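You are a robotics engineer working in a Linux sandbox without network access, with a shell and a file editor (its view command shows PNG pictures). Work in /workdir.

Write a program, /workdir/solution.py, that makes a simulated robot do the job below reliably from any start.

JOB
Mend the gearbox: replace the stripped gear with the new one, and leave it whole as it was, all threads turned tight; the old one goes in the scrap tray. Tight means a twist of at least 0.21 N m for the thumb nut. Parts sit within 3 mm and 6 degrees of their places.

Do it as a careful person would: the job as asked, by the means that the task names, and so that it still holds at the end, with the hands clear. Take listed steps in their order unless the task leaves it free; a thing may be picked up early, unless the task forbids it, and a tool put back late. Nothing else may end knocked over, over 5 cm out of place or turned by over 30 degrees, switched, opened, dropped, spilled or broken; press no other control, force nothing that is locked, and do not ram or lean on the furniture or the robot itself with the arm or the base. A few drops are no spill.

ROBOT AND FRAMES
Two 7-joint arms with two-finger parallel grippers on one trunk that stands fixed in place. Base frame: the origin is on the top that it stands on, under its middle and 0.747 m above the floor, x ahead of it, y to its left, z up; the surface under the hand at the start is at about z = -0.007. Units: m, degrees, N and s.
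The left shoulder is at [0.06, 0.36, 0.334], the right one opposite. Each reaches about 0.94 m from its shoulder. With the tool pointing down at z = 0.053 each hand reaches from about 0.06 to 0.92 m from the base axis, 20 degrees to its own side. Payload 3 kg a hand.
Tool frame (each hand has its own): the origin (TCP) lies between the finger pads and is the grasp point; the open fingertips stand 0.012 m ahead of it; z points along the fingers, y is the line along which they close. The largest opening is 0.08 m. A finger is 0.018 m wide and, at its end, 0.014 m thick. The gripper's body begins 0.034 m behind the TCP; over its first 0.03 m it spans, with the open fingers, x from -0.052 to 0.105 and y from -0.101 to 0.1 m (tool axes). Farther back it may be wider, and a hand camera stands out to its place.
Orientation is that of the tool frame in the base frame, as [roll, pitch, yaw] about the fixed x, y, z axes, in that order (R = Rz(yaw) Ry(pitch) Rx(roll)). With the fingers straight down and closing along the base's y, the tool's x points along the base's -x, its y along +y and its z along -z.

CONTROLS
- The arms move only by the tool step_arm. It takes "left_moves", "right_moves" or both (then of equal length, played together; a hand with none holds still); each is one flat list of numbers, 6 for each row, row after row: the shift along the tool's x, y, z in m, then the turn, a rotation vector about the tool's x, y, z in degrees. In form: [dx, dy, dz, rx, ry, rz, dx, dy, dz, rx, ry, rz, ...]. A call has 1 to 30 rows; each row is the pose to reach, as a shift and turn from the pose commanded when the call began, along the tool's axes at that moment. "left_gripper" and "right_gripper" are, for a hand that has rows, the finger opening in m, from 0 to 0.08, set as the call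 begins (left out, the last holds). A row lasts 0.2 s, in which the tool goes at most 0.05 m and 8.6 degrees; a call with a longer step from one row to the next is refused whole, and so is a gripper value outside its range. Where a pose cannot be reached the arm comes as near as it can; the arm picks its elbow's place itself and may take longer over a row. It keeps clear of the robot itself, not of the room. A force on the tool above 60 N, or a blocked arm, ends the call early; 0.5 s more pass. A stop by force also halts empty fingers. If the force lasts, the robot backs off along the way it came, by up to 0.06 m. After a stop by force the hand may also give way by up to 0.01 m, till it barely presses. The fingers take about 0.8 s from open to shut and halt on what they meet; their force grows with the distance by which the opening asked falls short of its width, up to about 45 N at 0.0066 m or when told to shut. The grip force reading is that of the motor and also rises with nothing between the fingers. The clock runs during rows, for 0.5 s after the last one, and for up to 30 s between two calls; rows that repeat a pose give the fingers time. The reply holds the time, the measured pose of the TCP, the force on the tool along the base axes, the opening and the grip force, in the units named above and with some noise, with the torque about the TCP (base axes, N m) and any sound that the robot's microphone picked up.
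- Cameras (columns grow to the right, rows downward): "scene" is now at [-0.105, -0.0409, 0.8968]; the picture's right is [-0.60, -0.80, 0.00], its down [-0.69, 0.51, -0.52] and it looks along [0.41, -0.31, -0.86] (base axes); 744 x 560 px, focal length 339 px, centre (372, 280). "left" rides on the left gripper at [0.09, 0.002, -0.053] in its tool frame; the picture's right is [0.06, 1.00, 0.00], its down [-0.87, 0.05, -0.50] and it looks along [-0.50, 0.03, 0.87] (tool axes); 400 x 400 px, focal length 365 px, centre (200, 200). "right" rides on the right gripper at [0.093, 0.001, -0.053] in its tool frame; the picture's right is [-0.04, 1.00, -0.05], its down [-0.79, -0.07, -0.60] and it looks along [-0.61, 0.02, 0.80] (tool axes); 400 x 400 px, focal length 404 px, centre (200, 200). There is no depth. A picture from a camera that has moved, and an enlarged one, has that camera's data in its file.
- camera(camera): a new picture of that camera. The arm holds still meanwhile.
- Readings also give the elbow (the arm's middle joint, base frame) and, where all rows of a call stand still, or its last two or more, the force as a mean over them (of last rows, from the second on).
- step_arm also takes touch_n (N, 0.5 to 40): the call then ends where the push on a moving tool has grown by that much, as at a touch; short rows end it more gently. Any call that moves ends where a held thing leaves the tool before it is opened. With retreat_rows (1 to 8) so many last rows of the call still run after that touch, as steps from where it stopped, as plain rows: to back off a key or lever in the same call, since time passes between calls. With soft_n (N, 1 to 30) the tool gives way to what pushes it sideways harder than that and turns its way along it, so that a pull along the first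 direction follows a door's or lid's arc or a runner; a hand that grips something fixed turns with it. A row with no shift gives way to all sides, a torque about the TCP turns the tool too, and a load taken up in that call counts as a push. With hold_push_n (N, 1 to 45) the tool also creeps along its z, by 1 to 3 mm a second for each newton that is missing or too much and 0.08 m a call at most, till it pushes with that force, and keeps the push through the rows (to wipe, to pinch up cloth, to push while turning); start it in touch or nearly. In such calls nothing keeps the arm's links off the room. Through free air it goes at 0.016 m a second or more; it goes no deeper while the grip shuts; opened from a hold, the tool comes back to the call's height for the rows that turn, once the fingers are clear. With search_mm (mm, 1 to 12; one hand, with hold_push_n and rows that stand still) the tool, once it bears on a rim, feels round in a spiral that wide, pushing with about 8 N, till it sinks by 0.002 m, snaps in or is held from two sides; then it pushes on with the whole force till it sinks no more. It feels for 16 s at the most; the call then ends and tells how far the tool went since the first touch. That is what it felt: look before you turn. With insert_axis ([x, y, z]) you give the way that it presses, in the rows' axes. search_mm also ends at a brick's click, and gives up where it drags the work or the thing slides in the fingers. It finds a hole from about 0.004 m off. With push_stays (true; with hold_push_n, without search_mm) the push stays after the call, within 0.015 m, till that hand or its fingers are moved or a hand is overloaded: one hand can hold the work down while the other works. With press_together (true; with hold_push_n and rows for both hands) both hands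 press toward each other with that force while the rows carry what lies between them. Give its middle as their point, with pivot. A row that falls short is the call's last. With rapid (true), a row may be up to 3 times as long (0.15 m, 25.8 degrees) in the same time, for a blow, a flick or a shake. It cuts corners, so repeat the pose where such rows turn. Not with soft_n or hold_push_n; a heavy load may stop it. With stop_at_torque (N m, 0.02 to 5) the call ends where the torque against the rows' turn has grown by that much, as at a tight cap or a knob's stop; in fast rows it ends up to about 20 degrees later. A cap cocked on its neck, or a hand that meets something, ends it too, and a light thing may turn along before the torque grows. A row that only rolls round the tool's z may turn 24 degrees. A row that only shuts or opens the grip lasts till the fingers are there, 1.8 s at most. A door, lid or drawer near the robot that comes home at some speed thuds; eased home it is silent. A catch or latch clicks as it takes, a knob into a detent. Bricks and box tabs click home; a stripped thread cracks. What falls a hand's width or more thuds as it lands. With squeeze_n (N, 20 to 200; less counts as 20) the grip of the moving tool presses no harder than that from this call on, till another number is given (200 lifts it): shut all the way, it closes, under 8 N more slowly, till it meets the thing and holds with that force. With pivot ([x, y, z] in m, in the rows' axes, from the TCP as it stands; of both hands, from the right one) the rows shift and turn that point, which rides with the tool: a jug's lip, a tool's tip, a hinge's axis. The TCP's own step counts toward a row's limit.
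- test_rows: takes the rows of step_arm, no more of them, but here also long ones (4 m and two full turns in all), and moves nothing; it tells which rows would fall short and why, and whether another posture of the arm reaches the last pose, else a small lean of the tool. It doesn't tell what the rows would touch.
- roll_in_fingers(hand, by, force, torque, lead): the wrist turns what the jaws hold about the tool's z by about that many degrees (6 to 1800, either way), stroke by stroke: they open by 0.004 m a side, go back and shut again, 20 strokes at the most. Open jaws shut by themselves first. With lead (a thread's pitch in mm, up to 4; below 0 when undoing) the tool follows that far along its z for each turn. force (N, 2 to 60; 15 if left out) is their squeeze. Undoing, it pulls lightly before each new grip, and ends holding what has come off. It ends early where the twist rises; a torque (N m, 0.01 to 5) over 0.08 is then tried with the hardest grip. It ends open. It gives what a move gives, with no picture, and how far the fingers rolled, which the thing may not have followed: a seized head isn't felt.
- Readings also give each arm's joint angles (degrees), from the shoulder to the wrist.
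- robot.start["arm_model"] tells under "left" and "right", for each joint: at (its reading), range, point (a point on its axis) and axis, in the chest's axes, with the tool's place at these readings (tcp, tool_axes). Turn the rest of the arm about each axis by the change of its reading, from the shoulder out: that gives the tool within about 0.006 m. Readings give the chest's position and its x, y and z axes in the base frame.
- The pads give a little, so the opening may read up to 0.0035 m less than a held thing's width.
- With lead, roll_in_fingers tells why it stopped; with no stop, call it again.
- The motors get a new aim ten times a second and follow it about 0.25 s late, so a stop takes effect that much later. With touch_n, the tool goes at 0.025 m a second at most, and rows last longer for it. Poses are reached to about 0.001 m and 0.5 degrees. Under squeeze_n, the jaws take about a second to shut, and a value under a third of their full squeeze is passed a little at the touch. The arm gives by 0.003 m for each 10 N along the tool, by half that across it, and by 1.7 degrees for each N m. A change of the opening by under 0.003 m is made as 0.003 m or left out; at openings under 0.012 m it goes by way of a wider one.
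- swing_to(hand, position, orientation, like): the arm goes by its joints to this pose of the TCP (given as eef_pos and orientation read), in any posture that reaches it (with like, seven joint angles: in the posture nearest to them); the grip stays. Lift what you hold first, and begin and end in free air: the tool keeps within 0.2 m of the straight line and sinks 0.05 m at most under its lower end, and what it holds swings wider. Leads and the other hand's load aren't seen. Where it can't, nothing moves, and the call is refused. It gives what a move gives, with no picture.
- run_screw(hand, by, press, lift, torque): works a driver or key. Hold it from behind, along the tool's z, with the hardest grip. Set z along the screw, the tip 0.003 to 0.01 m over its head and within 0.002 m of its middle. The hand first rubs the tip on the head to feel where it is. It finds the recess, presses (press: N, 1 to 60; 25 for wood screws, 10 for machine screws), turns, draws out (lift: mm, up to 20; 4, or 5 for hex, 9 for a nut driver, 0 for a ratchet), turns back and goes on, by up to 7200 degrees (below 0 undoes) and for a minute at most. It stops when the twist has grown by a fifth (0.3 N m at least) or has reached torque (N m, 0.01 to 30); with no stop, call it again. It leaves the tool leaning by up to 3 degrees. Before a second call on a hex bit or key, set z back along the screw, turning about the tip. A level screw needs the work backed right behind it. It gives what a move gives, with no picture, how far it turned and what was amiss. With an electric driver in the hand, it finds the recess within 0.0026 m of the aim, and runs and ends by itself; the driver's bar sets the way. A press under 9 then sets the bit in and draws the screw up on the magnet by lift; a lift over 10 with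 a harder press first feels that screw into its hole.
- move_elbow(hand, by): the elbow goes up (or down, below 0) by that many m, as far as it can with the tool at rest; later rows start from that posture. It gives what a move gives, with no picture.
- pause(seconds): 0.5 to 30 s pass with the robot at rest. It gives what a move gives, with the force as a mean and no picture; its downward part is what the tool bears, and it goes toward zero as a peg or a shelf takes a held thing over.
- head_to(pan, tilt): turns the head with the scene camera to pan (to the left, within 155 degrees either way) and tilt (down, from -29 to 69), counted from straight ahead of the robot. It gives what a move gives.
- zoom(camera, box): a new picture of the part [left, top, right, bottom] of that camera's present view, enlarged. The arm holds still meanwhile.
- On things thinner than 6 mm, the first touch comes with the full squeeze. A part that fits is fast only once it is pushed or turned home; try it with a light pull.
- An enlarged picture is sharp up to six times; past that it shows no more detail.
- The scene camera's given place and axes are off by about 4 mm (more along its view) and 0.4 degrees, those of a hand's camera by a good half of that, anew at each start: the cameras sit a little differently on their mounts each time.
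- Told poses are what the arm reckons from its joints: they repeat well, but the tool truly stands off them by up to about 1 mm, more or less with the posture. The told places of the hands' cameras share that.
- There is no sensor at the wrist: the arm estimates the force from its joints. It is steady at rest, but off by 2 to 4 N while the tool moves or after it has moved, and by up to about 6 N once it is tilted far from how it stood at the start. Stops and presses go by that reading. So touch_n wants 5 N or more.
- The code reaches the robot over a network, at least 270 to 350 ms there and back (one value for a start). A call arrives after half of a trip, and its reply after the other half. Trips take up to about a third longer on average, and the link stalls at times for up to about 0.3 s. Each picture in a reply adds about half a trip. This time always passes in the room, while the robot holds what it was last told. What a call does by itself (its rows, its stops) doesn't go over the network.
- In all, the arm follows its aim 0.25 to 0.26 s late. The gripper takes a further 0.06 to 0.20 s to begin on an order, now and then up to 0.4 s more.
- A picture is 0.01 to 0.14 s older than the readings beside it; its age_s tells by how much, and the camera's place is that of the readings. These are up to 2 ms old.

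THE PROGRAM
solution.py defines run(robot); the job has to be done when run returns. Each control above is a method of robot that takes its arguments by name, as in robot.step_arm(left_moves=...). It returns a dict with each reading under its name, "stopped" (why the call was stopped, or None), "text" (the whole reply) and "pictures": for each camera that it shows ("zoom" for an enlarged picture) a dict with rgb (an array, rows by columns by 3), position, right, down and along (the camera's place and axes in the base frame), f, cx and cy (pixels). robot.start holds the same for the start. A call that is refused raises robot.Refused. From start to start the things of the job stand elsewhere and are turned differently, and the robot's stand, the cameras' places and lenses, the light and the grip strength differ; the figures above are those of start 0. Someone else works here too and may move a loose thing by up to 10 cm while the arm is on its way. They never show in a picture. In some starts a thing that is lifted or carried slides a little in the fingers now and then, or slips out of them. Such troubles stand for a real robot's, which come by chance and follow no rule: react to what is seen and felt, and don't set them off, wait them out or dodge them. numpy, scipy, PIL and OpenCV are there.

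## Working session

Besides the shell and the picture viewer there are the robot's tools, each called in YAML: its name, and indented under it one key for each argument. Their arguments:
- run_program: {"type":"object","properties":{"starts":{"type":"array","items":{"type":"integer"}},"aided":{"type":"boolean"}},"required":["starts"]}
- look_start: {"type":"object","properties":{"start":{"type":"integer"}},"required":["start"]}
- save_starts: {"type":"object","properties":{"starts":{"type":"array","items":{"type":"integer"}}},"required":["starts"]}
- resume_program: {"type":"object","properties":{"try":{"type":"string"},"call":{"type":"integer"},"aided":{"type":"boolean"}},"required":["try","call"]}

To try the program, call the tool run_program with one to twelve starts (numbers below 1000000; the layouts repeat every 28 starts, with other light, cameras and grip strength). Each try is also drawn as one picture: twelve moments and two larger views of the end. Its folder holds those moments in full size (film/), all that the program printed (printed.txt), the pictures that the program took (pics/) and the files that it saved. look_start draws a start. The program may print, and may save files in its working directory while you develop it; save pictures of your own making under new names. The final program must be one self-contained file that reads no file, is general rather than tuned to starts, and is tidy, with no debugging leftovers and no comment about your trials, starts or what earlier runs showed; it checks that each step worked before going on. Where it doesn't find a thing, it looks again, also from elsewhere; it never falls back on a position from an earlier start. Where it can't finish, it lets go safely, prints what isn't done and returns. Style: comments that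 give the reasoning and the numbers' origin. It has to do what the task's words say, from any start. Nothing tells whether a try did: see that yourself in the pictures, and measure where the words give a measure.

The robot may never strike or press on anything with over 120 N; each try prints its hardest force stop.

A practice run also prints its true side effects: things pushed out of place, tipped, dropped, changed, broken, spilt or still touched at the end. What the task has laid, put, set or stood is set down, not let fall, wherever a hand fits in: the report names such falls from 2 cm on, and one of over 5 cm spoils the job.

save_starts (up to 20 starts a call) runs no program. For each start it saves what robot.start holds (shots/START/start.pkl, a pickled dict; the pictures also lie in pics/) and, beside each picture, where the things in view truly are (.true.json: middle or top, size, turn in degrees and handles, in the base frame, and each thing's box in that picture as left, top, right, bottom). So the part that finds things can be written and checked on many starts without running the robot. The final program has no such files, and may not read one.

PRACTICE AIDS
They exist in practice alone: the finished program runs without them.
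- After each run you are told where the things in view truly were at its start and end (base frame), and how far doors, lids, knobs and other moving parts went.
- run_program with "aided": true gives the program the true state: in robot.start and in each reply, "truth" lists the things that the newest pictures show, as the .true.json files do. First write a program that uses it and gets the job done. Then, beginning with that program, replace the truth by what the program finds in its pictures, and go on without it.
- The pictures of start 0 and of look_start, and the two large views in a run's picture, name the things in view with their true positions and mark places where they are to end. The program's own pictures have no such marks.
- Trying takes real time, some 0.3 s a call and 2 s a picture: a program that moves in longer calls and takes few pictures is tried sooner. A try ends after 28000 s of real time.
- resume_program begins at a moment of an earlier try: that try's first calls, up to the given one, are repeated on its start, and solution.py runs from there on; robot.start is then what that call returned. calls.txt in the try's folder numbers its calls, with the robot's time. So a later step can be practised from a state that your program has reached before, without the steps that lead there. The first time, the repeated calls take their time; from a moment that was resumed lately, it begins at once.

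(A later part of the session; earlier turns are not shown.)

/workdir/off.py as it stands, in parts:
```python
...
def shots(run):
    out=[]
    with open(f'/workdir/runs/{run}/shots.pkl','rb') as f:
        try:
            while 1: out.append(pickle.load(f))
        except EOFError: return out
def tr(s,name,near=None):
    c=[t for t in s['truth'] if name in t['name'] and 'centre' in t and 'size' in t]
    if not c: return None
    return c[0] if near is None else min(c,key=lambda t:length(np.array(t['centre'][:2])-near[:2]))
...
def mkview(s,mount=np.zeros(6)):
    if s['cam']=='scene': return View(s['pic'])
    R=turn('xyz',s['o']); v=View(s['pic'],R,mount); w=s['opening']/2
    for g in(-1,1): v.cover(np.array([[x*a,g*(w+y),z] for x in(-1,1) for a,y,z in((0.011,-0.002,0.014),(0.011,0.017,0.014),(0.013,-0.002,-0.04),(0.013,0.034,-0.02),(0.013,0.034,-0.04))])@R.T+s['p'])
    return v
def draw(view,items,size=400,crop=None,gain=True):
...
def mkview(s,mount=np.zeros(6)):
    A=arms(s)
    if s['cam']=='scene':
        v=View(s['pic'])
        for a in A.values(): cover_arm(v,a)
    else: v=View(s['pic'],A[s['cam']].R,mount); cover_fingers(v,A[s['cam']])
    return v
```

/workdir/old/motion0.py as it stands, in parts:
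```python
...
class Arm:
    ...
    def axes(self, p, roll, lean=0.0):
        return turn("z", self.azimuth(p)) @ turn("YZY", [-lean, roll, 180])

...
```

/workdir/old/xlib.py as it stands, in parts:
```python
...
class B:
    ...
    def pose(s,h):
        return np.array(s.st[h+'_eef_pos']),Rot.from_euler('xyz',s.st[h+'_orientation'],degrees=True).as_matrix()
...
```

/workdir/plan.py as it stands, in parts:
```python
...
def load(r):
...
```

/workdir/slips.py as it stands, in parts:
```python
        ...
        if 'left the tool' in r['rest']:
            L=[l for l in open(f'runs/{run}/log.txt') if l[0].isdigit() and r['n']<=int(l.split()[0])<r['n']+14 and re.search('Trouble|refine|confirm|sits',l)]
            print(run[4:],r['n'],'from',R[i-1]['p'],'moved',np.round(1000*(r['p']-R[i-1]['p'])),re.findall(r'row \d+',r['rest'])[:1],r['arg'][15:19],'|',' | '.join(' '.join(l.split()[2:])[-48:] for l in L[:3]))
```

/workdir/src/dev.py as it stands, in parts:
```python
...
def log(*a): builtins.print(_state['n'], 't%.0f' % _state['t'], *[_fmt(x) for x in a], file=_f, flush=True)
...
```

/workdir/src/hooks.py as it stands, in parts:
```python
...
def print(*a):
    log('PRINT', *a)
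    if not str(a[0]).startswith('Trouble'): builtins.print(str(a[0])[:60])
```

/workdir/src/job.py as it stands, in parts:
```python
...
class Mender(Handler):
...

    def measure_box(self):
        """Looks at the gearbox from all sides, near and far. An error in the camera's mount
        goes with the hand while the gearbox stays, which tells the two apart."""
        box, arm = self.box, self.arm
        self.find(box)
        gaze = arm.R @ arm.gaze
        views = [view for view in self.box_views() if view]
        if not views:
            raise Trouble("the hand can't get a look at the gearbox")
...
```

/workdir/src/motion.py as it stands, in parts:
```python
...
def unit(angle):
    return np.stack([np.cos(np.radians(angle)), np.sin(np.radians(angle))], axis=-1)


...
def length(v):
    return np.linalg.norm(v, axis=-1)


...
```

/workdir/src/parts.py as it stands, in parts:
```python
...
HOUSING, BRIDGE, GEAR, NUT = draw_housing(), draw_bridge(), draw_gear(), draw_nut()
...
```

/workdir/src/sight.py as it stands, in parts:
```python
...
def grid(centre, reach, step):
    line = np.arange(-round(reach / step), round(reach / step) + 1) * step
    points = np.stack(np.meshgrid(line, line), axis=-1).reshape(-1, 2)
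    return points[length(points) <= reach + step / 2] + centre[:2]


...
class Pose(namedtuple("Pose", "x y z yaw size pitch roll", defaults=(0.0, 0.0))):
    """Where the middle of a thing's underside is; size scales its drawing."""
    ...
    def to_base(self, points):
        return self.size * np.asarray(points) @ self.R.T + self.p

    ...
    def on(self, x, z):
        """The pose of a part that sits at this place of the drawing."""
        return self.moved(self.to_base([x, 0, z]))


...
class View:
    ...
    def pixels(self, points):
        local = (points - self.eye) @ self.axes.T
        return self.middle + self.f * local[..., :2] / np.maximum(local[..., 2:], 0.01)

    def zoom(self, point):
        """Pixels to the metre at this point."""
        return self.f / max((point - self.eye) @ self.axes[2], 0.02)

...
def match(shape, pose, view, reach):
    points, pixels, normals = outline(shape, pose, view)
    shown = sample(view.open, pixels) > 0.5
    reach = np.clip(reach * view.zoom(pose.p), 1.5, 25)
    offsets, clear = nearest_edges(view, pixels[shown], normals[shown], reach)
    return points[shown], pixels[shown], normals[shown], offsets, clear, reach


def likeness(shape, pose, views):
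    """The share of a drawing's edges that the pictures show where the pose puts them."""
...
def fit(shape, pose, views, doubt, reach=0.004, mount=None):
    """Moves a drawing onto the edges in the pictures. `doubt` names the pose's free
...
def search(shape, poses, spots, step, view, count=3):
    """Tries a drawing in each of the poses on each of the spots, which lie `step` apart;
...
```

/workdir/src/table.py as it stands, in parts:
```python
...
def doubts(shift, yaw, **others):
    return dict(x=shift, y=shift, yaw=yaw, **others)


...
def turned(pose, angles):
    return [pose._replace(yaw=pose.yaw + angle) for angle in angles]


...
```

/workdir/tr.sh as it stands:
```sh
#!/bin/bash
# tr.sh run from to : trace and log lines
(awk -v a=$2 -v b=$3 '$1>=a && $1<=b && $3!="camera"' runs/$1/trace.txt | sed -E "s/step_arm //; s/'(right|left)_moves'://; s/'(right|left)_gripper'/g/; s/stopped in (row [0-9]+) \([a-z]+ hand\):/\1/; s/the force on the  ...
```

```bash
cd /workdir && cat > t3.py <<'E'
from off import *
ims=[]
for run,ns in (('030_start89',(281,283)),('030_start90',(638,640)),('030_start91',(222,224,311,313)),('030_start92',(181,183,198,200))):
    S=shots(run)
    for s in S:
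        if s['n'] in ns:
            v=mkview(s); im=draw(v,[],300); cv2.putText(im,run[-2:]+' %d'%s['n'],(5,15),0,.5,(0,255,0)); ims.append(im)
ims+=[ims[0]*0]*(12-len(ims))
cv2.imwrite('v/a.png',np.vstack([np.hstack(ims[i:i+4]) for i in(0,4,8)]))
E
python3 t3.py; python3 sm.py 030_start9 14 | cut -c1-200
```

```text
== 030_start90 f1 w1 p7 (16)S 2 ...S -1 (6)S -5 (14)S -1 (5)S 17 37 51 |16| 
   605 t1142 putting the second nut on: the thumb nut slipped out of the fingers
   618 t1169 confirm True 0.5 thumb nut err[-0.2 -0.9 15.5] yaw-0.8 lean180/180
   640 t1223 confirm True 0.4 thumb nut err[1.6 0.3 7.1] yaw8.4 lean0/38
   652 t1246 confirm False 0.36 thumb nut err[1.3 0.1 7.1] yaw-12.9 lean0/38
   656 t1259 confirm True 0.33 thumb nut err[0.1 1.3 7.1] yaw-10.3 lean0/38
   658 t1262 putting the second nut on: the thumb nut does not stay where it is seen
   678 t1290 putting the second nut on: the thumb nut does not stay where it is seen
   726 t1381 putting the second nut on: the thumb nut does not stay where it is seen
   746 t1411 putting the second nut on: the thumb nut does not stay where it is seen
   764 t1444 confirm True 0.36 thumb nut err[1.2 0.3 7.4] yaw5.8 lean0/38
   770 t1453 putting the second nut on: the thumb nut does not stay where it is seen
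   796 t1506 Not done: putting the second nut on; leaving the gearbox in its place, with its nuts tight
== 030_start91 f0 w0 p1 
   207 t455 taking the second nut off: the thumb nut slipped out of the fingers
   224 t493 confirm True 0.45 thumb nut err[88.3 -39.1 -81.2] yaw-2.1 lean180/0
   224 t493 taking the second nut off: there is no room to take the thumb nut
   259 t568 taking the second nut off: the thumb nut slipped out of the fingers
   313 t680 confirm True 0.37 thumb nut err[104.6 22.9 13.9] yaw10.9 lean90/180
   313 t680 taking the second nut off: there is no room to take the thumb nut
   394 t850 confirm True 0.47 thumb nut err[23.7 20.7 14.9] yaw13.8 lean87/180
   394 t850 taking the second nut off: there is no room to take the thumb nut
   469 t998 taking the second nut off: there is no room to take the thumb nut
   505 t1071 Not done: taking the second nut off; taking the bridge off; putting the stripped gear in the tray; fitting the
== 030_start92 f0 w0 p0 
   169 t384 taking the first nut off: the thumb nut slipped out of the fingers
   183 t418 confirm True 0.4 thumb nut err[9.5 111.4 -30.9] yaw0.4 lean92/0
   183 t418 taking the first nut off: there is no room to take the thumb nut
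   200 t452 confirm True 0.44 thumb nut err[47.1 22.9 -33.8] yaw1.0 lean87/0
   200 t452 taking the first nut off: there is no room to take the thumb nut
   262 t581 confirm False 0.35 thumb nut err[57.2 84.8 -31.4] yaw-3.0 lean89/0
   266 t594 confirm True 0.4 thumb nut err[54.6 120.8 -31.4] yaw-3.7 lean94/0
   274 t613 confirm True 0.38 thumb nut err[54.0 33.0 -33.8] yaw-3.4 lean88/0
   274 t613 taking the first nut off: there is no room to take the thumb nut
   303 t675 confirm False 0.35 thumb nut err[32.6 50.7 -62.7] yaw-3.5 lean89/0
   307 t690 confirm False 0.21 thumb nut err[323.0 41.9 -65.8] yaw-6.4 lean91/0
   311 t705 confirm False 0.24 thumb nut err[-26.7 -35.2 54.3] yaw-10.3 lean87/90
   315 t716 confirm True 0.37 thumb nut err[-48.3 79.3 -31.5] yaw-4.0 lean88/0
   508 t1128 Not done: taking the first nut off; taking the second nut off; taking the bridge off; putting the stripped gea
== 030_start93 f2 w0 p4 (31)S 39 46 |9| S 3 (31)S 23 35 42 53 |16| 
```

View /workdir/v/a.png

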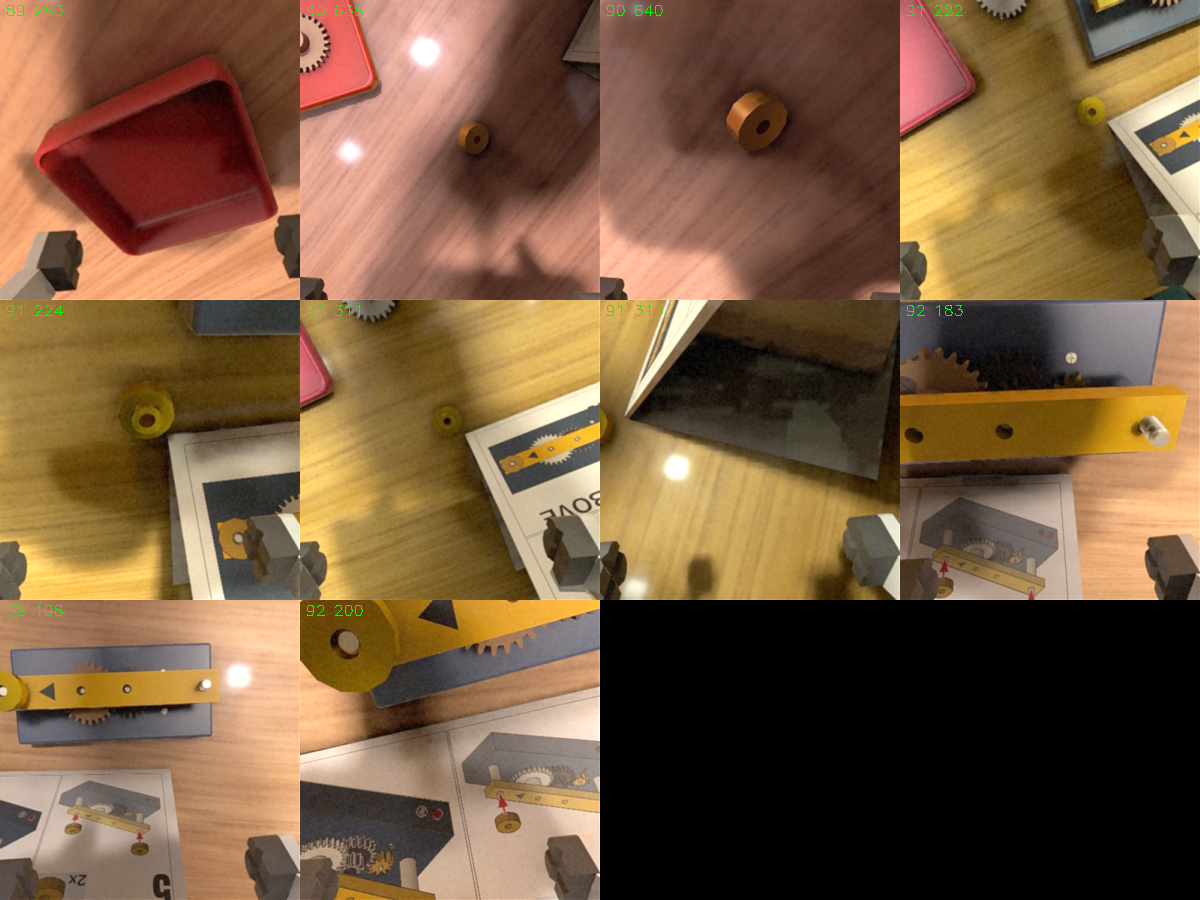

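```bash
cd /workdir && ./tr.sh 030_start90 600 650 70 | cut -c1-230; cat src/motion.py
```

```text
600 1134.2 {(2,[-.0005,.0001,.02,0,0,0])} [.1595,-.0207,.0325] [179.9,.2,0] [0,-1,-.3] [.07,-.04,-.09] .04 .0 [75.6,17.7,0,155,1.6,7.3,-106]
601 1136.7 {(8,[0,-0,.025,0,0,0]),'touch_n':9} [.1603,-.0211,.0073] [179.9,.2,0] [0,-1.4,1] [.01,-.12,-.02] .04 .1 [75.1,23.1,.3,153.4,1.3,3.5,-105.8]
602 1138.2 {(1,[0,0,0,0,0,0]),g:.0} [.1603,-.0211,.0074] [179.9,.2,0] [0,-1.7,1] [.02,-.11,-.01] .0264 42.6 [75.1,23.1,.3,153.4,1.3,3.5,-105.8]
603 t1138 take_hold  see_hold 0.43 thumb nut err[-0.1 -0.1 0.1] yaw-0.0 lean0/0
604 1140.3 {(3,[-.0001,0,-.032,0,0,0])} [.1601,-.0206,.0393] [179.9,.2,0] [-1.1,-.7,-1.5] [-.15,.03,-.16] .0264 42.9 [74.9,16.3,.4,155.3,.6,8.4,-105.3]
605 1142.0 {(26,[.106,-.0427,-.083,-.2443,.1183,-179.7237])} [.172,-.0177,.0724] [-179.9,.2,19.6] [-.3,-.6,1.7] [-.24,-.03,-.1] .0 33.6 [76,9.4,-2.1,156.6,2.3,14.1,-88.7] ['row 5 the held thing left the tool]
605 t1142 PRINT Trouble in putting the second nut on: the thumb nut slipped out of the fingers
606 1143.4 {(1,[0,0,0,0,0,0]),g:.03} [.1719,-.0177,.0723] [-179.9,.2,19.5] [0,-.3,1.4] [-.23,.03,-.07] .0299 .1 [76,9.5,-2.1,156.6,2.2,14.1,-88.7]
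607 1144.9 {(3,[-.0001,-.0001,-.04,0,0,0])} [.1718,-.0173,.1123] [-179.9,.2,19.5] [0,-1.2,.4] [.08,-.05,-.21] .0299 .0 [75.7,1.4,-2.2,157.5,.6,21.2,-87.5]
608 1149.1 {(17,[.1536,-.0696,-.0866,-.2619,.033,-112.4942]),g:.08} [.2938,.1,.1989] [179.9,0,132.1] [-1.2,-2.4,.4] [.24,-.29,-.15] .08 .0 [51.5,-21.6,-3.9,163.6,-2.5,37.9,2]
609 t1149 refine True 0.65 gearbox err[0.0 -0.3 0.1] yaw-0.0 lean0/0
610 1153.0 {(12,[-.1363,-.165,.0346,.0496,-.0082,18.746]),g:.08} [.262,-.1126,.1636] [179.8,-.1,113.4] [0,-.7,.9] [-.02,-.02,-.15] .08 .2 [60.9,9.5,5.9,134.4,-2,36.2,1.8]
611 t1153 refine True 0.49 tray err[-4.6 -1.8 0.1] yaw0.3 lean0/0
612 1155.4 {(5,[-.0215,.0013,.051,.1,-.05,-.051]),g:.08} [.2723,-.1316,.1129] [-179.7,-.2,113.5] [-.7,-1.3,-1] [-.03,-.24,.03] .08 .1 [60.7,18.8,5.7,130.2,-3,31.3,2.1]
613 t1155 refine True 0.68 stripped gear err[0.2 0.2 -0.1] yaw0.2 lean0/0
614 1158.5 {(8,[.0829,-.0553,-.0962,-1.6644,24.8786,6.7818]),g:.08} [.1886,-.0774,.2098] [179.9,-24.5,106.3] [0,-2.4,.5] [.14,-.04,-.07] .08 .1 [63.4,7.9,10.5,125.2,-1.5,71.6,1.1]
615 t1158 seek 0.6639 thumb nut err[0.3 -1.5 0.1] yaw-1.0 lean0/180
616 1168.0 {(9,[.0325,.0176,.146,6.6492,-24.1436,-30.0978]),g:.08} [.1794,.015,.0907] [179.9,0,137] [-.7,.1,1.7] [-.09,-.19,0] .08 .0 [61.4,2.5,9.1,162.1,-2,15.5,29.4]
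617 1169.1 swing_to {'hand':'left','position':[.18,.015,.091],'like':[69.973,2.457,.867,162.105,-.651,15.489,28.448],'orientation':[179.95,-0,136.992]} [.1795,.0149,.0908] [179.9,0,136.9] [-.8,.2,1.7] [-.08,-.21,-.01] .08 .0 [61.4
618 t1169 seek 0.4275 thumb nut err[-0.2 -0.9 15.5] yaw-1.0 lean180/180
618 t1169 confirm True 0.5 thumb nut err[-0.2 -0.9 15.5] yaw-0.8 lean180/180
619 1177.6 {(28,[.0292,.0006,.0392,7.8967,-7.8884,89.8085]),g:.04} [.1583,.0349,.0511] [-180,10,47] [-.6,-1.1,-.4] [-.12,-.14,.06] .04 .1 [112.2,12.7,-28.6,159.1,77.9,13.8,-125.2]
620 1178.8 swing_to {'hand':'left','position':[.159,.035,.051],'like':[120.558,13.94,-36.586,158.858,79.798,15.849,-126.173],'orientation':[180,10,46.966]} [.1585,.035,.0514] [-180,10.1,47.1] [.5,-.1,.6] [-.17,-.07,.11] .04 .1 [11
621 1180.5 swing_to {'hand':'left','position':[.159,.035,.051],'like':[142.037,20.563,-56.765,158.313,85.527,24.041,-128.338],'orientation':[180,10,46.966]} [.1584,.0353,.0514] [-179.9,10.1,47.1] [.7,-.3,0] [-.18,-.03,-.06] .04 .0
622 1182.0 swing_to {'hand':'left','position':[.159,.035,.051],'like':[158.612,35.698,-71.088,158.183,92.752,39.426,-128.843],'orientation':[180,10,46.966]} [.1584,.0354,.0512] [-179.8,10.1,47.1] [-.1,-.6,-.6] [-.21,-.03,-.19] .04
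623 t1182 refine True 0.6 thumb nut err[-0.0 -0.8 15.5] yaw0.5 lean180/180
624 1183.8 {(2,[.0039,.0002,.0194,0,0,0])} [.1586,.035,.0312] [-179.8,10,47.1] [.3,-1.2,1.3] [.07,-.16,.06] .04 .0 [147.8,33.9,-60.2,156.3,95.6,35.5,-132.4]
625 1186.3 {(8,[.0043,0,.0246,0,0,0]),'touch_n':9} [.1587,.035,.0065] [-179.8,10.1,47.1] [-1.4,.7,2.2] [-.27,-.09,-.02] .04 .1 [140.7,36.6,-52.5,153.8,100.9,35.1,-136.8]
626 1187.8 {(1,[0,0,0,0,0,0]),g:.0} [.1586,.0351,.0065] [-179.8,10.1,47.1] [-1.4,.7,2.5] [-.27,-.06,-.02] .0264 42.4 [140.7,36.6,-52.5,153.8,100.9,35.1,-136.8]
627 t1188 take_hold  see_hold 0.25 thumb nut err[-0.2 -0.6 15.5] yaw0.5 lean180/180
628 1189.7 {(3,[-.0056,-0,-.0315,0,0,0])} [.1584,.0351,.0383] [-179.8,10,47] [-1,-.9,-1.4] [-.08,-.17,-.16] .0264 43.2 [144.3,27.9,-57.8,156.9,91.7,30.1,-131.4]
629 t1190 follow_slide  see_hold [-0,-0,-0.2] thumb nut err[-0.3 -0.6 15.6] yaw0.4 lean180/180
630 1198.0 {(30,[.0061,.0773,-.0296,1.0511,22.4804,-38.6313])} [.2228,-.0094,.0668] [179.8,-13.4,85.3] [.5,-1.3,.4] [.05,-.02,-.14] .0264 43.4 [91.3,14.7,-22.1,147,-.8,31.4,-24.7]
631 1202.0 {(15,[-.0403,.196,-.0026,60.2305,42.7134,-70.0244])} [.415,-.0651,.0604] [-179.6,-68,174.4] [.2,-1.6,-2.3] [-.16,.01,.02] .0264 42.9 [49.9,64.2,-18.6,68.8,44.4,115,18.5]
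632 1205.4 {(13,[-.0291,.0001,.0118,0,0,0]),'touch_n':6} [.4152,-.0652,.029] [-179.7,-68,174.4] [.1,-.5,-.2] [-.26,-.12,.13] .0264 42.6 [48.9,68.3,-17.4,65.6,44.4,113.6,18.2]
633 1206.7 {(1,[0,0,0,0,0,0]),g:.038} [.4151,-.0652,.0288] [-179.7,-68,174.4] [0,-.5,.5] [-.24,-.12,.13] .0383 .0 [48.9,68.3,-17.4,65.6,44.4,113.6,18.2]
634 1208.2 {(3,[.0371,-.0001,-.015,0,0,0])} [.415,-.0647,.0686] [-179.8,-67.9,174.5] [-.2,-1.1,.2] [-.05,-.12,-.07] .0383 .1 [49.4,62.8,-17.6,69.7,43.5,114.9,18.9]
634 t1208 set_down True [0.415,-0.065,0.0276] 68 0.0197
635 1211.3 {(11,[.1139,-.0451,-.0934,-33.3168,-40.6634,31.5435]),g:.08} [.4545,-.1137,.2091] [179.9,-25.1,130.1] [-.4,-1,1.3] [-.05,-.24,-.06] .0798 .0 [70.8,37.9,-27.1,83.5,14.1,87.8,-8.6]
636 1212.6 swing_to {'hand':'left','position':[.455,-.114,.209],'like':[66.682,36.656,-21.483,83.644,10.97,87.225,-6.656],'orientation':[179.95,-25.05,129.998]} [.4543,-.1136,.2086] [179.9,-25.2,130.1] [-.4,.2,.8] [-.27,-.17,-.09]
637 1214.3 swing_to {'hand':'left','position':[.455,-.114,.209],'like':[49.244,34.513,1.351,83.888,-.716,86.278,.718],'orientation':[179.95,-25.05,129.998]} [.4551,-.1134,.2096] [-179.9,-25.1,129.9] [.7,-1.1,-.5] [-.07,.17,-.1] .0
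638 t1214 seek 0.4753 thumb nut err[1.4 0.0 7.1] yaw7.5 lean0/38
639 1223.2 {(7,[-.0337,.0214,.1152,.4666,-25.0469,-1.8902]),g:.08} [.4589,-.0861,.0902] [-179.9,-.1,132] [.2,.5,-.3] [-.03,-.08,-.07] .0798 .0 [46.2,29.4,2,116.4,-1.5,34.3,1.2]
640 t1223 seek 0.345 thumb nut err[1.6 0.3 7.1] yaw7.8 lean0/38
640 t1223 confirm True 0.4 thumb nut err[1.6 0.3 7.1] yaw8.4 lean0/38
641 1226.6 {(4,[.0289,.0011,.038,-.05,-.05,.0158]),g:.04} [.4408,-.0632,.0522] [-179.9,-.2,132] [0,-.6,0] [-.26,-.05,-.28] .0397 .1 [46,30.9,1.9,121.9,-1.8,27.4,1.3]
642 t1227 refine False 0.26 thumb nut err[1.6 0.3 7.1] yaw8.4 lean0/38
643 1229.6 {(4,[-.029,-.0008,-.0383,-.0501,-.1,.0311]),g:.08} [.4591,-.0856,.0915] [179.8,.2,132] [-1.2,.9,-.4] [-.14,-.14,.01] .0798 .1 [46.3,29.1,1.9,116.7,-2.1,34,1.7]
644 t1230 refine True 0.36 thumb nut err[0.2 1.5 7.1] yaw-10.3 lean0/38
645 1231.9 {(4,[.0307,.0004,.0385,.1001,.0999,.0566]),g:.04} [.4389,-.0624,.0526] [179.7,.2,132] [1.5,-.4,1.3] [-.08,.08,-.02] .0397 .1 [46.2,30.5,1.8,122.6,-2.6,26.7,2.1]
646 t1232 refine False 0.24 thumb nut err[0.2 1.5 7.1] yaw-10.3 lean0/38
647 1234.2 {(4,[-.0291,-.0004,-.038,.1501,.0999,.044]),g:.08} [.4584,-.0845,.0905] [-179.9,-.2,132] [-.3,-.8,-.5] [0,-.06,-.04] .0798 .1 [45.5,29.2,2.6,116.7,-2,34.2,1.5]
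648 t1234 refine False 0.31 thumb nut err[0.2 1.5 7.1] yaw-10.3 lean0/38
649 1237.0 {(7,[-.033,-.0007,-.1188,-.0588,24.9,.0322]),g:.08} [.4798,-.1092,.2092] [179.9,-24.9,131.7] [.4,-2,.8] [-.02,.06,-.18] .0798 .0 [45.7,37.4,3.3,79.6,-1.9,87.9,1]
650 t1237 seek 0.4241 thumb nut err[1.5 -0.1 7.1] yaw-10.5 lean0/38

UP = np.array([0.0, 0.0, 1.0])


class Trouble(Exception):
    """A step could not be done."""


class OutOfReach(Trouble):
    """The arm fell short of a pose."""


def wrap(angle, period=360.0):
    return (angle + period / 2) % period - period / 2


def unit(angle):
    return np.stack([np.cos(np.radians(angle)), np.sin(np.radians(angle))], axis=-1)


def bearing(v):
    return np.degrees(np.arctan2(v[1], v[0]))


def length(v):
    return np.linalg.norm(v, axis=-1)


def turn(axes, angles):
    return Rotation.from_euler(axes, angles, degrees=True).as_matrix()


def at(xy, z):
    return np.array([xy[0], xy[1], z])


def tool_axes(heading, tilt=0.0):
    """Fingers down, the camera's side toward `heading`. A tilt about the line on which
    the jaws close swings the fingertips that way too, and raises the camera."""
    (c, s), (ct, st) = unit(heading), unit(tilt)
    return np.array([[c * ct, s, c * st], [s * ct, -c, s * st], [st, 0.0, -ct]])


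def between(start, end, step, sweep):
    """Poses from one to the other, at most `step` metres and `sweep` degrees apart."""
    spin = Rotation.from_matrix(start[1].T @ end[1]).as_rotvec()
    n = int(max(length(end[0] - start[0]) / step, np.degrees(length(spin)) / sweep)) + 1
    return [(start[0] + (end[0] - start[0]) * s, start[1] @ Rotation.from_rotvec(spin * s).as_matrix())
            for s in np.arange(1, n + 1) / n]


# ---------------------------------------------------------------- the arms

class Arm:
    """One arm, worked like a crane: its links stay near the upright plane through the
    shoulder. `roll` is the hand's turn against that plane, anticlockwise from above and
    0 with the camera toward the shoulder."""

    # Shoulder to wrist: 0.212 m with the elbow at its stop and 0.72 m stretched. Close
    # to either the arm throws its elbow to the side.
    STRETCH = (0.232, 0.69)

    def __init__(self, robot, side, readings):
        self.robot, self.side, self.readings = robot, side, readings
        self.model = model = robot.start["arm_model"][side]
        joints = np.array(model["point"])
        self.shoulder = joints[0] + robot.start["chest position"]
        self.inward = -np.sign(self.shoulder[1])
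        self.sense = np.sign(model["axis"][0][2])  # the left arm's joints count the other way
        wrist = np.array(model["tcp"]) - joints[5]
        self.hand_length = abs(wrist @ model["axis"][6])
        self.wrist_offset = np.sqrt(wrist @ wrist - self.hand_length ** 2)
        self.mid_roll = -self.sense * np.mean(model["range"][6])
        self.roll_span = np.ptp(model["range"][6]) / 2 - 25  # the elbow's place uses up some
        self.aim_p, self.aim_R = self.p, self.R
        camera = robot.start["pictures"][side]
        self.eye = self.R.T @ (camera["position"] - self.p)
        # The fingers fill the foot of the picture, so the camera aims a little high.
        self.gaze = self.R.T @ (np.array(camera["along"]) - 0.1 * np.array(camera["down"]))
        self.mount = np.zeros(6)

    def reading(self, name):
        return np.array(self.readings[f"{self.side}_{name}"])

    @property
    def p(self):
        return self.reading("eef_pos")

    @property
    def R(self):
        return turn("xyz", self.reading("orientation"))

    @property
    def opening(self):
        return float(self.reading("opening"))

    def azimuth(self, p):
        return bearing(p[:2] - self.shoulder[:2])

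    def radius(self, p):
        return length(p[:2] - self.shoulder[:2])

    def place(self, azimuth, radius, z):
        return at(self.shoulder[:2] + radius * unit(azimuth), z)

    def roll_for(self, p, heading):
        return self.mid_roll + wrap(heading - 180 - self.azimuth(p) - self.mid_roll)

    def heading_for(self, p, roll):
        return self.azimuth(p) + 180 + roll

    def stance(self):
        """The commanded pose as place, heading and tilt."""
        x = self.aim_R[:, 0]
        return self.aim_p.copy(), bearing(x), np.degrees(np.arcsin(x[2]))

    def wrist(self, p, R):
        """The wrist stands off the tool's axis on the side of the elbow, which is some
        0.3 m over the shoulder."""
        top = p - self.hand_length * R[:, 2]
        side = R[:, :2] @ (R[:, :2].T @ (self.shoulder + 0.3 * UP - top))
        return top + self.wrist_offset * side / length(side)

    def too_near(self, p, R):
        return self.radius(self.wrist(p, R)) < self.STRETCH[0]

    def reaches(self, p, R):
        return (not self.too_near(p, R) and length(self.wrist(p, R) - self.shoulder) < self.STRETCH[1]
                and abs(self.roll_for(p, bearing(R[:, 0])) - self.mid_roll) < self.roll_span)

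    def play(self, poses, grip=None, **options):
        """Runs through these base-frame poses, a row each; tells why it stopped, if it did."""
        while poses:
            rows = []
            for p, R in poses[:30]:
                spin = Rotation.from_matrix(self.aim_R.T @ R).as_rotvec(degrees=True)
                if rows and length(spin - rows[-1][3:]) > 90:
                    break  # rotation vectors jump at half a turn
                rows.append(np.r_[self.aim_R.T @ (p - self.aim_p), spin])
            order = {f"{self.side}_moves": np.round(np.ravel(rows), 6).tolist()}
            if grip is not None:
                order[f"{self.side}_gripper"] = float(min(grip, 0.08))
            reply = self.robot.step_arm(**order, **options)
            self.readings.update(reply)
            self.aim_p, self.aim_R = poses[len(rows) - 1]
            if reply["stopped"] or "hold_push_n" in options:
                self.resync(1.0)
            if reply["stopped"]:
                return reply["stopped"]
            poses, grip = poses[len(rows):], None
        return None

    def resync(self, share=0.5):
        """Rows count from the commanded pose, which isn't told. In free air the measured
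        pose scatters about it, so my reckoning of it is drawn part way there."""
        self.aim_p = self.aim_p + share * (self.p - self.aim_p)
        off = Rotation.from_matrix(self.aim_R.T @ self.R).as_rotvec()
        self.aim_R = self.aim_R @ Rotation.from_rotvec(share * off).as_matrix()

    def line(self, p, R=None, step=0.03, grip=None, **options):
        """A straight move at `step` metres a row."""
        end = (p, self.aim_R if R is None else R)
        return self.play(between((self.aim_p, self.aim_R), end, step, 8), grip, **options)

    def jaws(self, opening, **options):
        self.play([(self.aim_p, self.aim_R)], opening, **options)

    def spin(self, angle, step=22.5, grip=None, z=None, **options):
        """Works the jaws, then goes to height z, then rolls anticlockwise by angle."""
        poses = [] if grip is None else [(self.aim_p, self.aim_R)]
        p = self.aim_p
        if z is not None:
            p = at(p, z)
            poses.append((p, self.aim_R))
        angle *= 0.99999  # so that half a turn fits into one call
        n = int(np.ceil(abs(angle) / step))
        poses += [(p, self.aim_R @ turn("z", -angle * i / n)) for i in range(1, n + 1)]
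        return self.play(poses, grip, **options)

    def arc(self, start, end):
        """Poses from one stance to another, swinging round the shoulder and bulging
        outward where the arm would have to fold too far."""
        a, b = [np.array([self.azimuth(p), self.radius(p), p[2], self.roll_for(p, heading), tilt])
                for p, heading, tilt in (start, end)]
        d = b - a
        way = length([np.radians(d[0]) * max(a[1], b[1]), d[1], d[2]])
        n = int(max(way / 0.025, np.hypot(d[0] + d[3], d[4]) / 7.5)) + 1
        poses = [(start[0], tool_axes(*start[1:]))]
        for azimuth, radius, z, roll, tilt in a + np.outer(np.arange(1, n) / n, d):
            R = tool_axes(azimuth + 180 + roll, tilt)
            while self.too_near(self.place(azimuth, radius, z), R):
                radius += 0.003
            poses.append((self.place(azimuth, radius, z), R))
        return poses + [(end[0], tool_axes(*end[1:]))]

    def follow(self, poses, grip=None, step=0.045):
        """A move through free air, which has to arrive."""
        path = [(self.aim_p, self.aim_R)]
        for pose in poses:
            path += between(path[-1], pose, step, 8.3)
        stopped = self.play(path[1:], grip)
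        short = length(self.p - path[-1][0]) > 0.005
        self.resync(1.0 if short else 0.5)
        if stopped:
            raise Trouble(f"the {self.side} arm was {stopped}")
        if short:
            raise OutOfReach(f"the {self.side} arm fell short of its place")

    def swing(self, p, R, like):
        self.readings.update(self.robot.swing_to(
            hand=self.side, position=p.tolist(), like=[float(angle) for angle in like],
            orientation=Rotation.from_matrix(R).as_euler("xyz", degrees=True).tolist()))
        self.aim_p, self.aim_R = p, R
        if self.readings["stopped"]:
            self.resync(1.0)

    def tuck(self, azimuth):
        """Stands the arm up, elbow in the crane's plane, the hand high over all on the table."""
        self.line(at(self.aim_p, max(self.aim_p[2], 0.40)), step=0.04)
        self.swing(self.place(azimuth, 0.32, 0.56), tool_axes(azimuth + 180),
                   [self.sense * azimuth, -30, 0, 120, 0, 90, 0])

    def rates(self, joints):
        """How the tool shifts and turns with each joint, in this posture."""
        points, axes = np.array([*self.model["point"], self.model["tcp"]]), np.array(self.model["axis"], float)
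        for i, angle in enumerate(joints - self.model["at"]):
            R = Rotation.from_rotvec(axes[i] * angle, degrees=True).as_matrix()
            points[i + 1:] = (points[i + 1:] - points[i]) @ R.T + points[i]
            axes[i + 1:] = axes[i + 1:] @ R.T
        return np.c_[np.cross(axes, points[-1] - points[:-1]), axes].T

    def awkwardness(self, joints):
        """Chiefly the joints' travel for a shift of the tool, in radians to the metre. It is
        5 or 6 in a good posture; from about 11 on, the arm may shudder against a hard thing."""
        to_stops = abs(joints - np.transpose(self.model["range"])).min(axis=0)
        return (np.linalg.norm(np.linalg.pinv(self.rates(joints))[:, :3], 2)
                + abs(joints[2]) / 25 + np.maximum(3 - to_stops / 2, 0).sum())

    def ease(self):
        """Left to itself the arm wanders into awkward postures. This takes it to the best one
        nearby, the tool at rest, in stages of 32 degrees, in which the tool strays by 1 mm."""
        now, (low, high) = self.reading("joint angles"), np.transpose(self.model["range"])
        best, stages = self.awkwardness(now) - 1, []
        for way in np.outer((1, -1), np.linalg.svd(self.rates(now))[2][-1]):
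            path = [now]
            while len(path) < 36 and np.all((path[-1] + 4 * way > low) & (path[-1] + 4 * way < high)):
                path.append(path[-1] + 4 * way)
                idle = np.linalg.svd(self.rates(path[-1]))[2][-1]  # the joints' move that leaves the tool alone
                way = idle * np.sign(idle @ way)
                if (cost := self.awkwardness(path[-1])) < best:
                    best, stages = cost, path[:0:-8][::-1]
        with suppress(self.robot.Refused):
            for like in stages:
                self.swing(self.aim_p, self.aim_R, like)
```

```bash
cd /workdir && cat > t4.py <<'E'
from off import *
import os
D=[]
for d in sorted(glob.glob('runs/0[123]*')):
    run=d[5:]
    if run<'016' or not os.path.exists(d+'/shots.pkl'): continue
    try: S=shots(run)
    except Exception as e: print(run,e); continue
    mount=None
    L=[l for l in open(d+'/log.txt') if ' measure_box ' in l]
    for s in S:
        if s['cam']!='scene' and s.get('tag') and ('thumb nut' in s['tag'] or 'gear' in s['tag'].replace('gearbox','') or 'bridge' in s['tag']) and s['tag'].split()[0] in('find','confirm'):
            M=[l for l in L if int(l.split()[0])<=s['n']]
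            if not M or not s['truth']: continue
            try: s['mount']=np.array(eval(M[-1].split()[-2])); s['size']=float(M[-1].split()[-4])
            except Exception: continue
            if s['mount'].shape!=(6,): continue
            s['run']=run; D.append(s)
pickle.dump(D,open('finds.pkl','wb'))
from collections import Counter
print(len(D),Counter((s['tag']) for s in D))
print(Counter((s['run'],t.get('tilt')) for s in D if 'nut' in s['tag'] for t in s['truth'] if 'thumb nut' in t['name'] and t.get('tilt',0)>5))
print([t for t in D[-30]['truth'] if 'thumb nut' in t['name']])
E
python3 t4.py | cut -c1-1500; ls -la finds.pkl; df -h . | tail -1; cat slips.py | head -20
```

```text
867 Counter({'find thumb nut': 335, 'find new gear': 181, 'find stripped gear': 169, 'find bridge': 88, 'confirm thumb nut': 74, 'confirm new gear': 9, 'confirm stripped gear': 6, 'confirm bridge': 5})
Counter({('028_start82', 180): 40, ('030_start92', 90): 30, ('030_start90', 38): 22, ('028_start93', 180): 18, ('030_start91', 180): 9, ('025_start71', 180): 5, ('030_start90', 180): 2})
[{'name': 'thumb nut', 'centre': [0.405, -0.015, 0.01], 'size': [0.03, 0.03, 0.016], 'yaw': 43.0, 'tilt': 90, 'foot_top_z': [-0.009, 0.029]}, {'name': 'thumb nut', 'centre': [0.389, -0.299, 0.085], 'size': [0.03, 0.03, 0.016], 'yaw': 120.0, 'tilt': 0, 'foot_top_z': [0.077, 0.093]}]
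-rw-r--r-- 1 agent agent 419100216 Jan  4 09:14 finds.pkl
/dev/vda        252G  8.6G   73G  11% /
from kin import *
runs=[r.split('/')[-1] for r in sorted(glob.glob('/workdir/runs/%s*'%sys.argv[1]))]
for run in runs:
    try: R=list(rows(run))
    except: continue
    for i,r in enumerate(R):
        if 'left the tool' in r['rest']:
            L=[l for l in open(f'runs/{run}/log.txt') if l[0].isdigit() and r['n']<=int(l.split()[0])<r['n']+14 and re.search('Trouble|refine|confirm|sits',l)]
            print(run[4:],r['n'],'from',R[i-1]['p'],'moved',np.round(1000*(r['p']-R[i-1]['p'])),re.findall(r'row \d+',r['rest'])[:1],r['arg'][15:19],'|',' | '.join(' '.join(l.split()[2:])[-48:] for l in L[:3]))
```

```bash
cd /workdir && cat > t5.py <<'E'
from off import *
from multiprocessing import Pool
D=pickle.load(open('finds.pkl','rb'))
def rest(shape,size,z,lean):
    p=Pose(0,0,0,0,size,0.0,lean); 
    return p._replace(z=z-p.to_base(shape.edges[:,0])[:,2].min()-0.0006*(lean%180>0))
def feats(shape,pose,v):
    pts,px,n,off,clear,reach=match(shape,pose,v,0.001)
    if len(px)<5: return [0]*5
    hit=clear*np.exp(-(off/reach/0.7)**2)
    w=(n@unit(np.arange(0,180,22.5)).T)**4
    bal=((hit@w)/(w.sum(0)+2)).min()
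    hull=cv2.convexHull(np.int32(v.pixels(pose.to_base(shape.edges[:,0]))))
    m=cv2.fillConvexPoly(np.zeros(v.open.shape,np.uint8),hull,1); k=max(int(0.003*v.zoom(pose.p)),2)
    ins=(ndimage.binary_erosion(m,iterations=2))&(v.open>0); out=ndimage.binary_dilation(m,iterations=k+2)&~ndimage.binary_dilation(m,iterations=2)&(v.open>0)
    r,g,b=np.log(v.rgb+4).transpose(2,0,1)
    if ins.sum()<5 or out.sum()<5: return [likeness(shape,pose,[v]),bal,0,0,0]
    return [likeness(shape,pose,[v]),bal,np.percentile((g-b)[ins],25),np.median((g-b)[ins]),np.median((g-b)[out])]
def one(i):
    s=D[i]; v=mkview(s,s['mount']); h=tr(s,'housing')
    if not h: return []
    z=h['foot_top_z'][0]; c=v.eye+v.axes[2]*(z-v.eye[2])/v.axes[2][2]
    step=max(1.8/v.zoom(c),0.0006); spots=grid(c,min(0.22,200/v.zoom(c)),step); out=[]
    N=[t for t in s['truth'] if 'thumb nut' in t['name'] and 'centre' in t]
    for lean in (0,180,90,38):
        for _,g in search(NUT,turned(rest(NUT,s['size'],z,lean),(0,15) if lean%180==0 else range(0,360,15)),spots,step,v,4):
            p=fit(NUT,g,[v],doubts(.004,8),max(step,.002)); m=p.on(0,.008).p
            near=[t for t in N if length(v.pixels(np.array(t['centre']))-v.pixels(m))<0.03*v.zoom(np.array(t['centre']))]
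            true=[t for t in N if length(t['centre']-m)<0.006 and abs(t['tilt']-lean)<10]
            out.append([i,lean,2 if true else 1 if near else 0,v.eye[2]-z,*feats(NUT,p,v),*p])
    return out
if __name__=='__main__':
    I=[i for i,s in enumerate(D) if 'nut' in s['tag'] and (i%3==0 or any(t.get('tilt',0)>5 for t in s['truth'] if 'thumb nut' in t['name']))]
    print(len(I))
    with Pool(2) as P: R=sum(P.map(one,I,4),[])
    np.save('t5.npy',np.array(R))
E
time python3 t5.py
cat > t6.py <<'E'
import numpy as np
np.set_printoptions(precision=2,suppress=True,linewidth=200)
R=np.load('t5.npy')
for far in (0,1):
  for lean in (0,180,90,38):
    for k in (2,0):
        A=R[(R[:,1]==lean)&(R[:,2]==k)&((R[:,3]>.22)==far)]
        if k==2 and len(A): A=np.array([max(A[A[:,0]==i],key=lambda r:r[4]) for i in np.unique(A[:,0])])
        if len(A):
            q=(0,5,50,100) if k==2 else (50,95,99,100)
            print(far,lean,k,len(A),*[np.percentile(c,q) for c in (A[:,4],A[:,5],A[:,6],A[:,7]-A[:,8])])
E
python3 t6.py
```

```text
217
Still running in the background as job /tmp/bash_jobs.1000/658b4fd8002d (pid 9130).
```

```bash
cat /tmp/bash_jobs.1000/658b4fd8002d/stdout /tmp/bash_jobs.1000/658b4fd8002d/stderr
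```

```text
217
0 0 2 61 [0.48 0.51 0.65 0.84] [0.4  0.44 0.56 0.77] [0.46 0.57 1.09 1.93] [-0.32 -0.07  0.53  1.74]
0 0 0 270 [0.22 0.3  0.34 0.39] [0.14 0.21 0.27 0.29] [0.39 1.5  2.51 2.97] [0.02 0.75 1.16 1.57]
0 180 2 34 [0.41 0.42 0.49 0.68] [0.36 0.37 0.43 0.63] [0.58 0.71 0.91 1.49] [-0.7  -0.69 -0.63  0.73]
0 180 0 235 [0.19 0.3  0.34 0.37] [0.14 0.24 0.3  0.31] [0.29 1.6  2.5  3.  ] [-0.    0.78  1.22  1.32]
0 90 2 1 [0.53 0.53 0.53 0.53] [0.42 0.42 0.42 0.42] [1.61 1.61 1.61 1.61] [1.68 1.68 1.68 1.68]
0 90 0 313 [0.31 0.59 0.67 0.71] [0.09 0.24 0.28 0.34] [0.2  1.6  2.49 3.16] [0.   0.32 1.74 2.14]
0 38 2 18 [0.69 0.7  0.72 0.73] [0.52 0.54 0.57 0.6 ] [0.81 0.81 0.83 0.85] [0.6  0.61 0.64 0.67]
0 38 0 427 [0.29 0.49 0.55 0.57] [0.05 0.25 0.35 0.39] [0.25 2.   2.66 2.8 ] [0.01 0.94 1.57 2.7 ]
1 0 2 3 [0.46 0.48 0.67 0.76] [0.38 0.4  0.55 0.69] [0.27 0.32 0.81 1.5 ] [0.24 0.29 0.74 1.02]
1 0 0 168 [0.18 0.31 0.35 0.44] [0.1  0.22 0.29 0.39] [0.18 2.06 3.27 3.39] [-0.06  1.08  1.67  1.79]
1 180 2 16 [0.38 0.4  0.52 0.58] [0.33 0.34 0.49 0.53] [-0.08  0.34  1.62  1.82] [-0.13  0.39  0.7   1.  ]
1 180 0 172 [0.15 0.25 0.31 0.43] [0.1  0.19 0.25 0.39] [0.16 1.29 1.82 2.52] [-0.15  0.65  0.98  1.81]
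1 90 0 207 [0.3  0.51 0.6  0.73] [0.03 0.21 0.26 0.27] [0.14 0.94 1.67 3.17] [-0.    0.87  2.39  2.79]
1 38 2 4 [0.51 0.53 0.7  0.73] [0.38 0.41 0.6  0.65] [0.8  0.8  0.86 0.9 ] [0.74 0.75 0.82 0.84]
1 38 0 104 [0.18 0.32 0.36 0.4 ] [0.11 0.24 0.3  0.34] [0.02 1.23 1.72 1.77] [-0.21  1.02  1.11  1.5 ]

real	14m28.957s
user	27m20.964s
sys	1m13.268s
```

```bash
cd /workdir && n=$(grep -n "passed its limit" runs/030_start85/trace.txt | head -1 | cut -d: -f2 | cut -d' ' -f1); ./tr.sh 030_start85 $((n-16)) $((n+6)) 40 | cut -c1-215; python3 sm.py 030_start89 14 | cut -c1-200; cat ed.py
```

```text
614 t1267 swing False 0 0.45 175 174.4
615 1270.4 {(7,[.0011,.0005,.0036,0,0,22.5]),g:0,'stop_at_torque':.25} [.2187,-.0463,.0905] [-179.9,-.1,-116.9] [-2.7,-5.1,12.6] [-.01,-.23,-.05] .0262 40.7 [48.3,1,14.6,164.5,-1.2,14.7,.9]
616 1271.4 {(1,[-.0012,-0,-.0035,0,0,0])} [.2187,-.0463,.0905] [180,-.1,-116.9] [-3.8,-4.4,1.7] [.1,-.34,-.03] .0262 40.6 [48.3,1,14.6,164.5,-1.1,14.7,.8]
617 1273.1 {(1,[0,0,0,0,0,0]),g:.038} [.2187,-.0462,.0904] [-179.9,-.1,-116.9] [-.7,-1,0] [.04,-.26,-.05] .0382 .0 [48.3,1,14.6,164.5,-1.2,14.7,.9]
617 t1273 twist 0 22.5 [] T(thumb nut [0.218,-0.047,0.085] y41.0 t0) 175
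618 t1273 swing False 0 0.46 175 174.4
619 1276.8 {(7,[.0012,0,.0036,0,0,22.5]),g:0,'stop_at_torque':.25} [.219,-.0466,.0906] [-179.9,-.1,-139.2] [-3.9,-5.4,13.5] [-.1,-.27,.01] .0262 41.7 [49,1,13.8,164.5,-1,14.7,23]
620 1277.8 {(1,[-.0011,.0005,-.0037,0,0,0])} [.219,-.0466,.0906] [-179.9,-.1,-139.2] [-5.7,-3.6,1.8] [0,-.33,-.02] .0262 41.0 [49,1,13.8,164.5,-.9,14.7,22.9]
621 1279.5 {(1,[0,0,0,0,0,0]),g:.038} [.219,-.0466,.0905] [-179.9,-.1,-139.2] [-2.8,-.7,.6] [-.04,-.31,-.01] .0382 .0 [49,1,13.8,164.5,-.9,14.7,23]
621 t1280 twist 0.02 22.5 [] T(thumb nut [0.218,-0.047,0.085] y18.0 t0) 175
622 t1280 swing False 0 0.56 175 174.4
623 1283.0 {(8,[0,0,-.0022,-0,-0,-134.9986]),g:.038} [.2194,-.0455,.0921] [-179.7,-.4,-4.2] [-1.3,-1.6,-.4] [.09,-.32,-.03] .0382 .1 [45.4,.7,17.4,164.7,-1.7,14.2,-111.3]
624 1285.6 {(7,[-.0005,.0011,.0036,0,0,22.5]),g:0,'stop_at_torque':.25} [.219,-.0477,.0924] [-179.9,-.3,-26.8] [-2.5,-6.8,11.5] [-.01,-.11,.04] .0262 40.8 [45.8,.4,17,164.9,-1.5,14.7,-89.1]
625 1286.7 {(1,[0,-.0012,-.0032,0,0,0])} [.219,-.0477,.0924] [-179.9,-.3,-26.8] [-1.2,-6.8,3] [.1,-.15,0] .0262 40.9 [45.8,.4,17,164.8,-1.5,14.7,-88.9]
626 1288.8 {(1,[0,0,0,0,0,0]),g:.038} [.219,-.0477,.0924] [-179.9,-.3,-26.8] [-1.1,-.7,.4] [.01,-.12,.02] .0382 .0 [45.8,.4,17,164.8,-1.5,14.7,-89]
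627 1289.8 {(1,[0,0,-.002,0,0,0])} [.2194,-.0455,.0945] [-179.9,-.3,-26.8] [-1.6,-2.1,.9] [.13,-.19,.03] .0382 .1 [45.9,.1,17.1,164.6,-1.1,15.2,-89.1]
628 1290.8 {(1,[-.0001,.0007,.0017,-.1,-.3,.0003])} [.2196,-.0456,.0924] [179.9,.2,-26.8] [-.5,-.3,-.3] [-.06,-.12,.09] .0382 .1 [45.8,.7,17.2,164.4,0,15.1,-90.2]
628 t1291 twist 0.02 22.5 [] T(thumb nut [0.218,-0.047,0.084] y-4.0 t0) 175
629 t1291 swing False 0 0.72 175 174.4
630 1293.2 {(7,[-0,.0012,.0036,0,0,22.5]),g:0,'stop_at_torque':.25} [.2183,-.0476,.0922] [179.7,.2,-26.8] [-2.1,-.7,.6] [-.01,-.31,.12] .0262 41.0 [45.8,.4,17.2,164.7,.3,15.3,-90.4] ['row 1 the force on the tool pas
630 t1293 PRINT Trouble in putting the second nut on: the hand was stopped in row 1 (right hand): the force on the tool passed its limit at 60 N (the readings are from af
631 1294.4 {(1,[0,0,0,0,0,0]),g:.036} [.2183,-.0476,.0921] [179.7,.2,-26.8] [-1.6,-1.1,.7] [.04,-.21,.07] .0361 .1 [45.8,.4,17.2,164.7,.2,15.2,-90.4]
632 1295.9 {(3,[-.0001,.0002,-.04,0,0,0])} [.218,-.0478,.1323] [179.7,.2,-26.8] [-1.4,0,-.2] [-.08,-.28,-.08] .0361 .1 [47.5,-9,17.3,165,7,24,-95.1]
633 1300.0 {(16,[.062,.0057,-.0679,.3942,-.1167,100.3492]),g:.08} [.2713,-.0807,.2001] [179.8,-.2,-127.1] [-.6,-1.2,1.2] [.01,-.19,-.01] .08 .1 [30.1,-23.5,25.6,163,15.9,39.6,-11.5]
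634 1301.2 swing_to {'hand':'right','position':[.271,-.081,.2],'like':[34.64,-22.743,20.498,163.156,12.606,39.085,-9.125],'orientation':[179.9,-.1,-127.125]} [.271,-.0806,.2001] [179.9,-.1,-127] [0,.5,-.5] [-.14,-.1
635 1302.8 swing_to {'hand':'right','position':[.271,-.081,.2],'like':[53.183,-21.416,-.348,163.437,-.026,38.185,-.042],'orientation':[179.9,-.1,-127.125]} [.271,-.0806,.1996] [179.9,-.2,-127] [-2.7,-.8,-.9] [-.01,-
636 t1303 refine True 0.54 gearbox err[0.9 0.4 0.2] yaw-0.4 lean0/0
== 030_start89 f0 w0 p6 (8)S -3 (13)S 29 10 37 54 |23| ..S -3 (10)S 3 (4)S -2 ...S 33 33 47 |23| 58 64 |23| 56 58 |23| 
   226 t489 putting the stripped gear in the tray: there is no room to take the stripped gear
   258 t550 putting the stripped gear in the tray: there is no room to take the stripped gear
   283 t596 confirm True 0.4 thumb nut err[-136.2 -182.3 16.1] yaw14.9 lean90/0
   309 t661 confirm False 0.27 thumb nut err[-44.5 -162.2 15.1] yaw-8.8 lean90/0
   313 t673 confirm True 0.77 thumb nut err[-0.5 -0.0 0.3] yaw0.8 lean0/0
   613 t1190 putting the second nut on: there is no room to take the thumb nut
   625 t1209 putting the second nut on: there is no room to take the thumb nut
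def sub(f,*pairs):
    f='/workdir/src/'+f+'.py' if '.' not in f else f
    s=open(f).read()
    for a,b in zip(pairs[::2],pairs[1::2]):
        assert s.count(a)==1,(f,a,s.count(a)); s=s.replace(a,b)
    open(f,'w').write(s)
def span(f,a,b,new):
    f='/workdir/src/'+f+'.py'; s=open(f).read(); i=s.index(a); j=s.index(b,i+1) if b else len(s)
    open(f,'w').write(s[:i]+new+s[j:])
```

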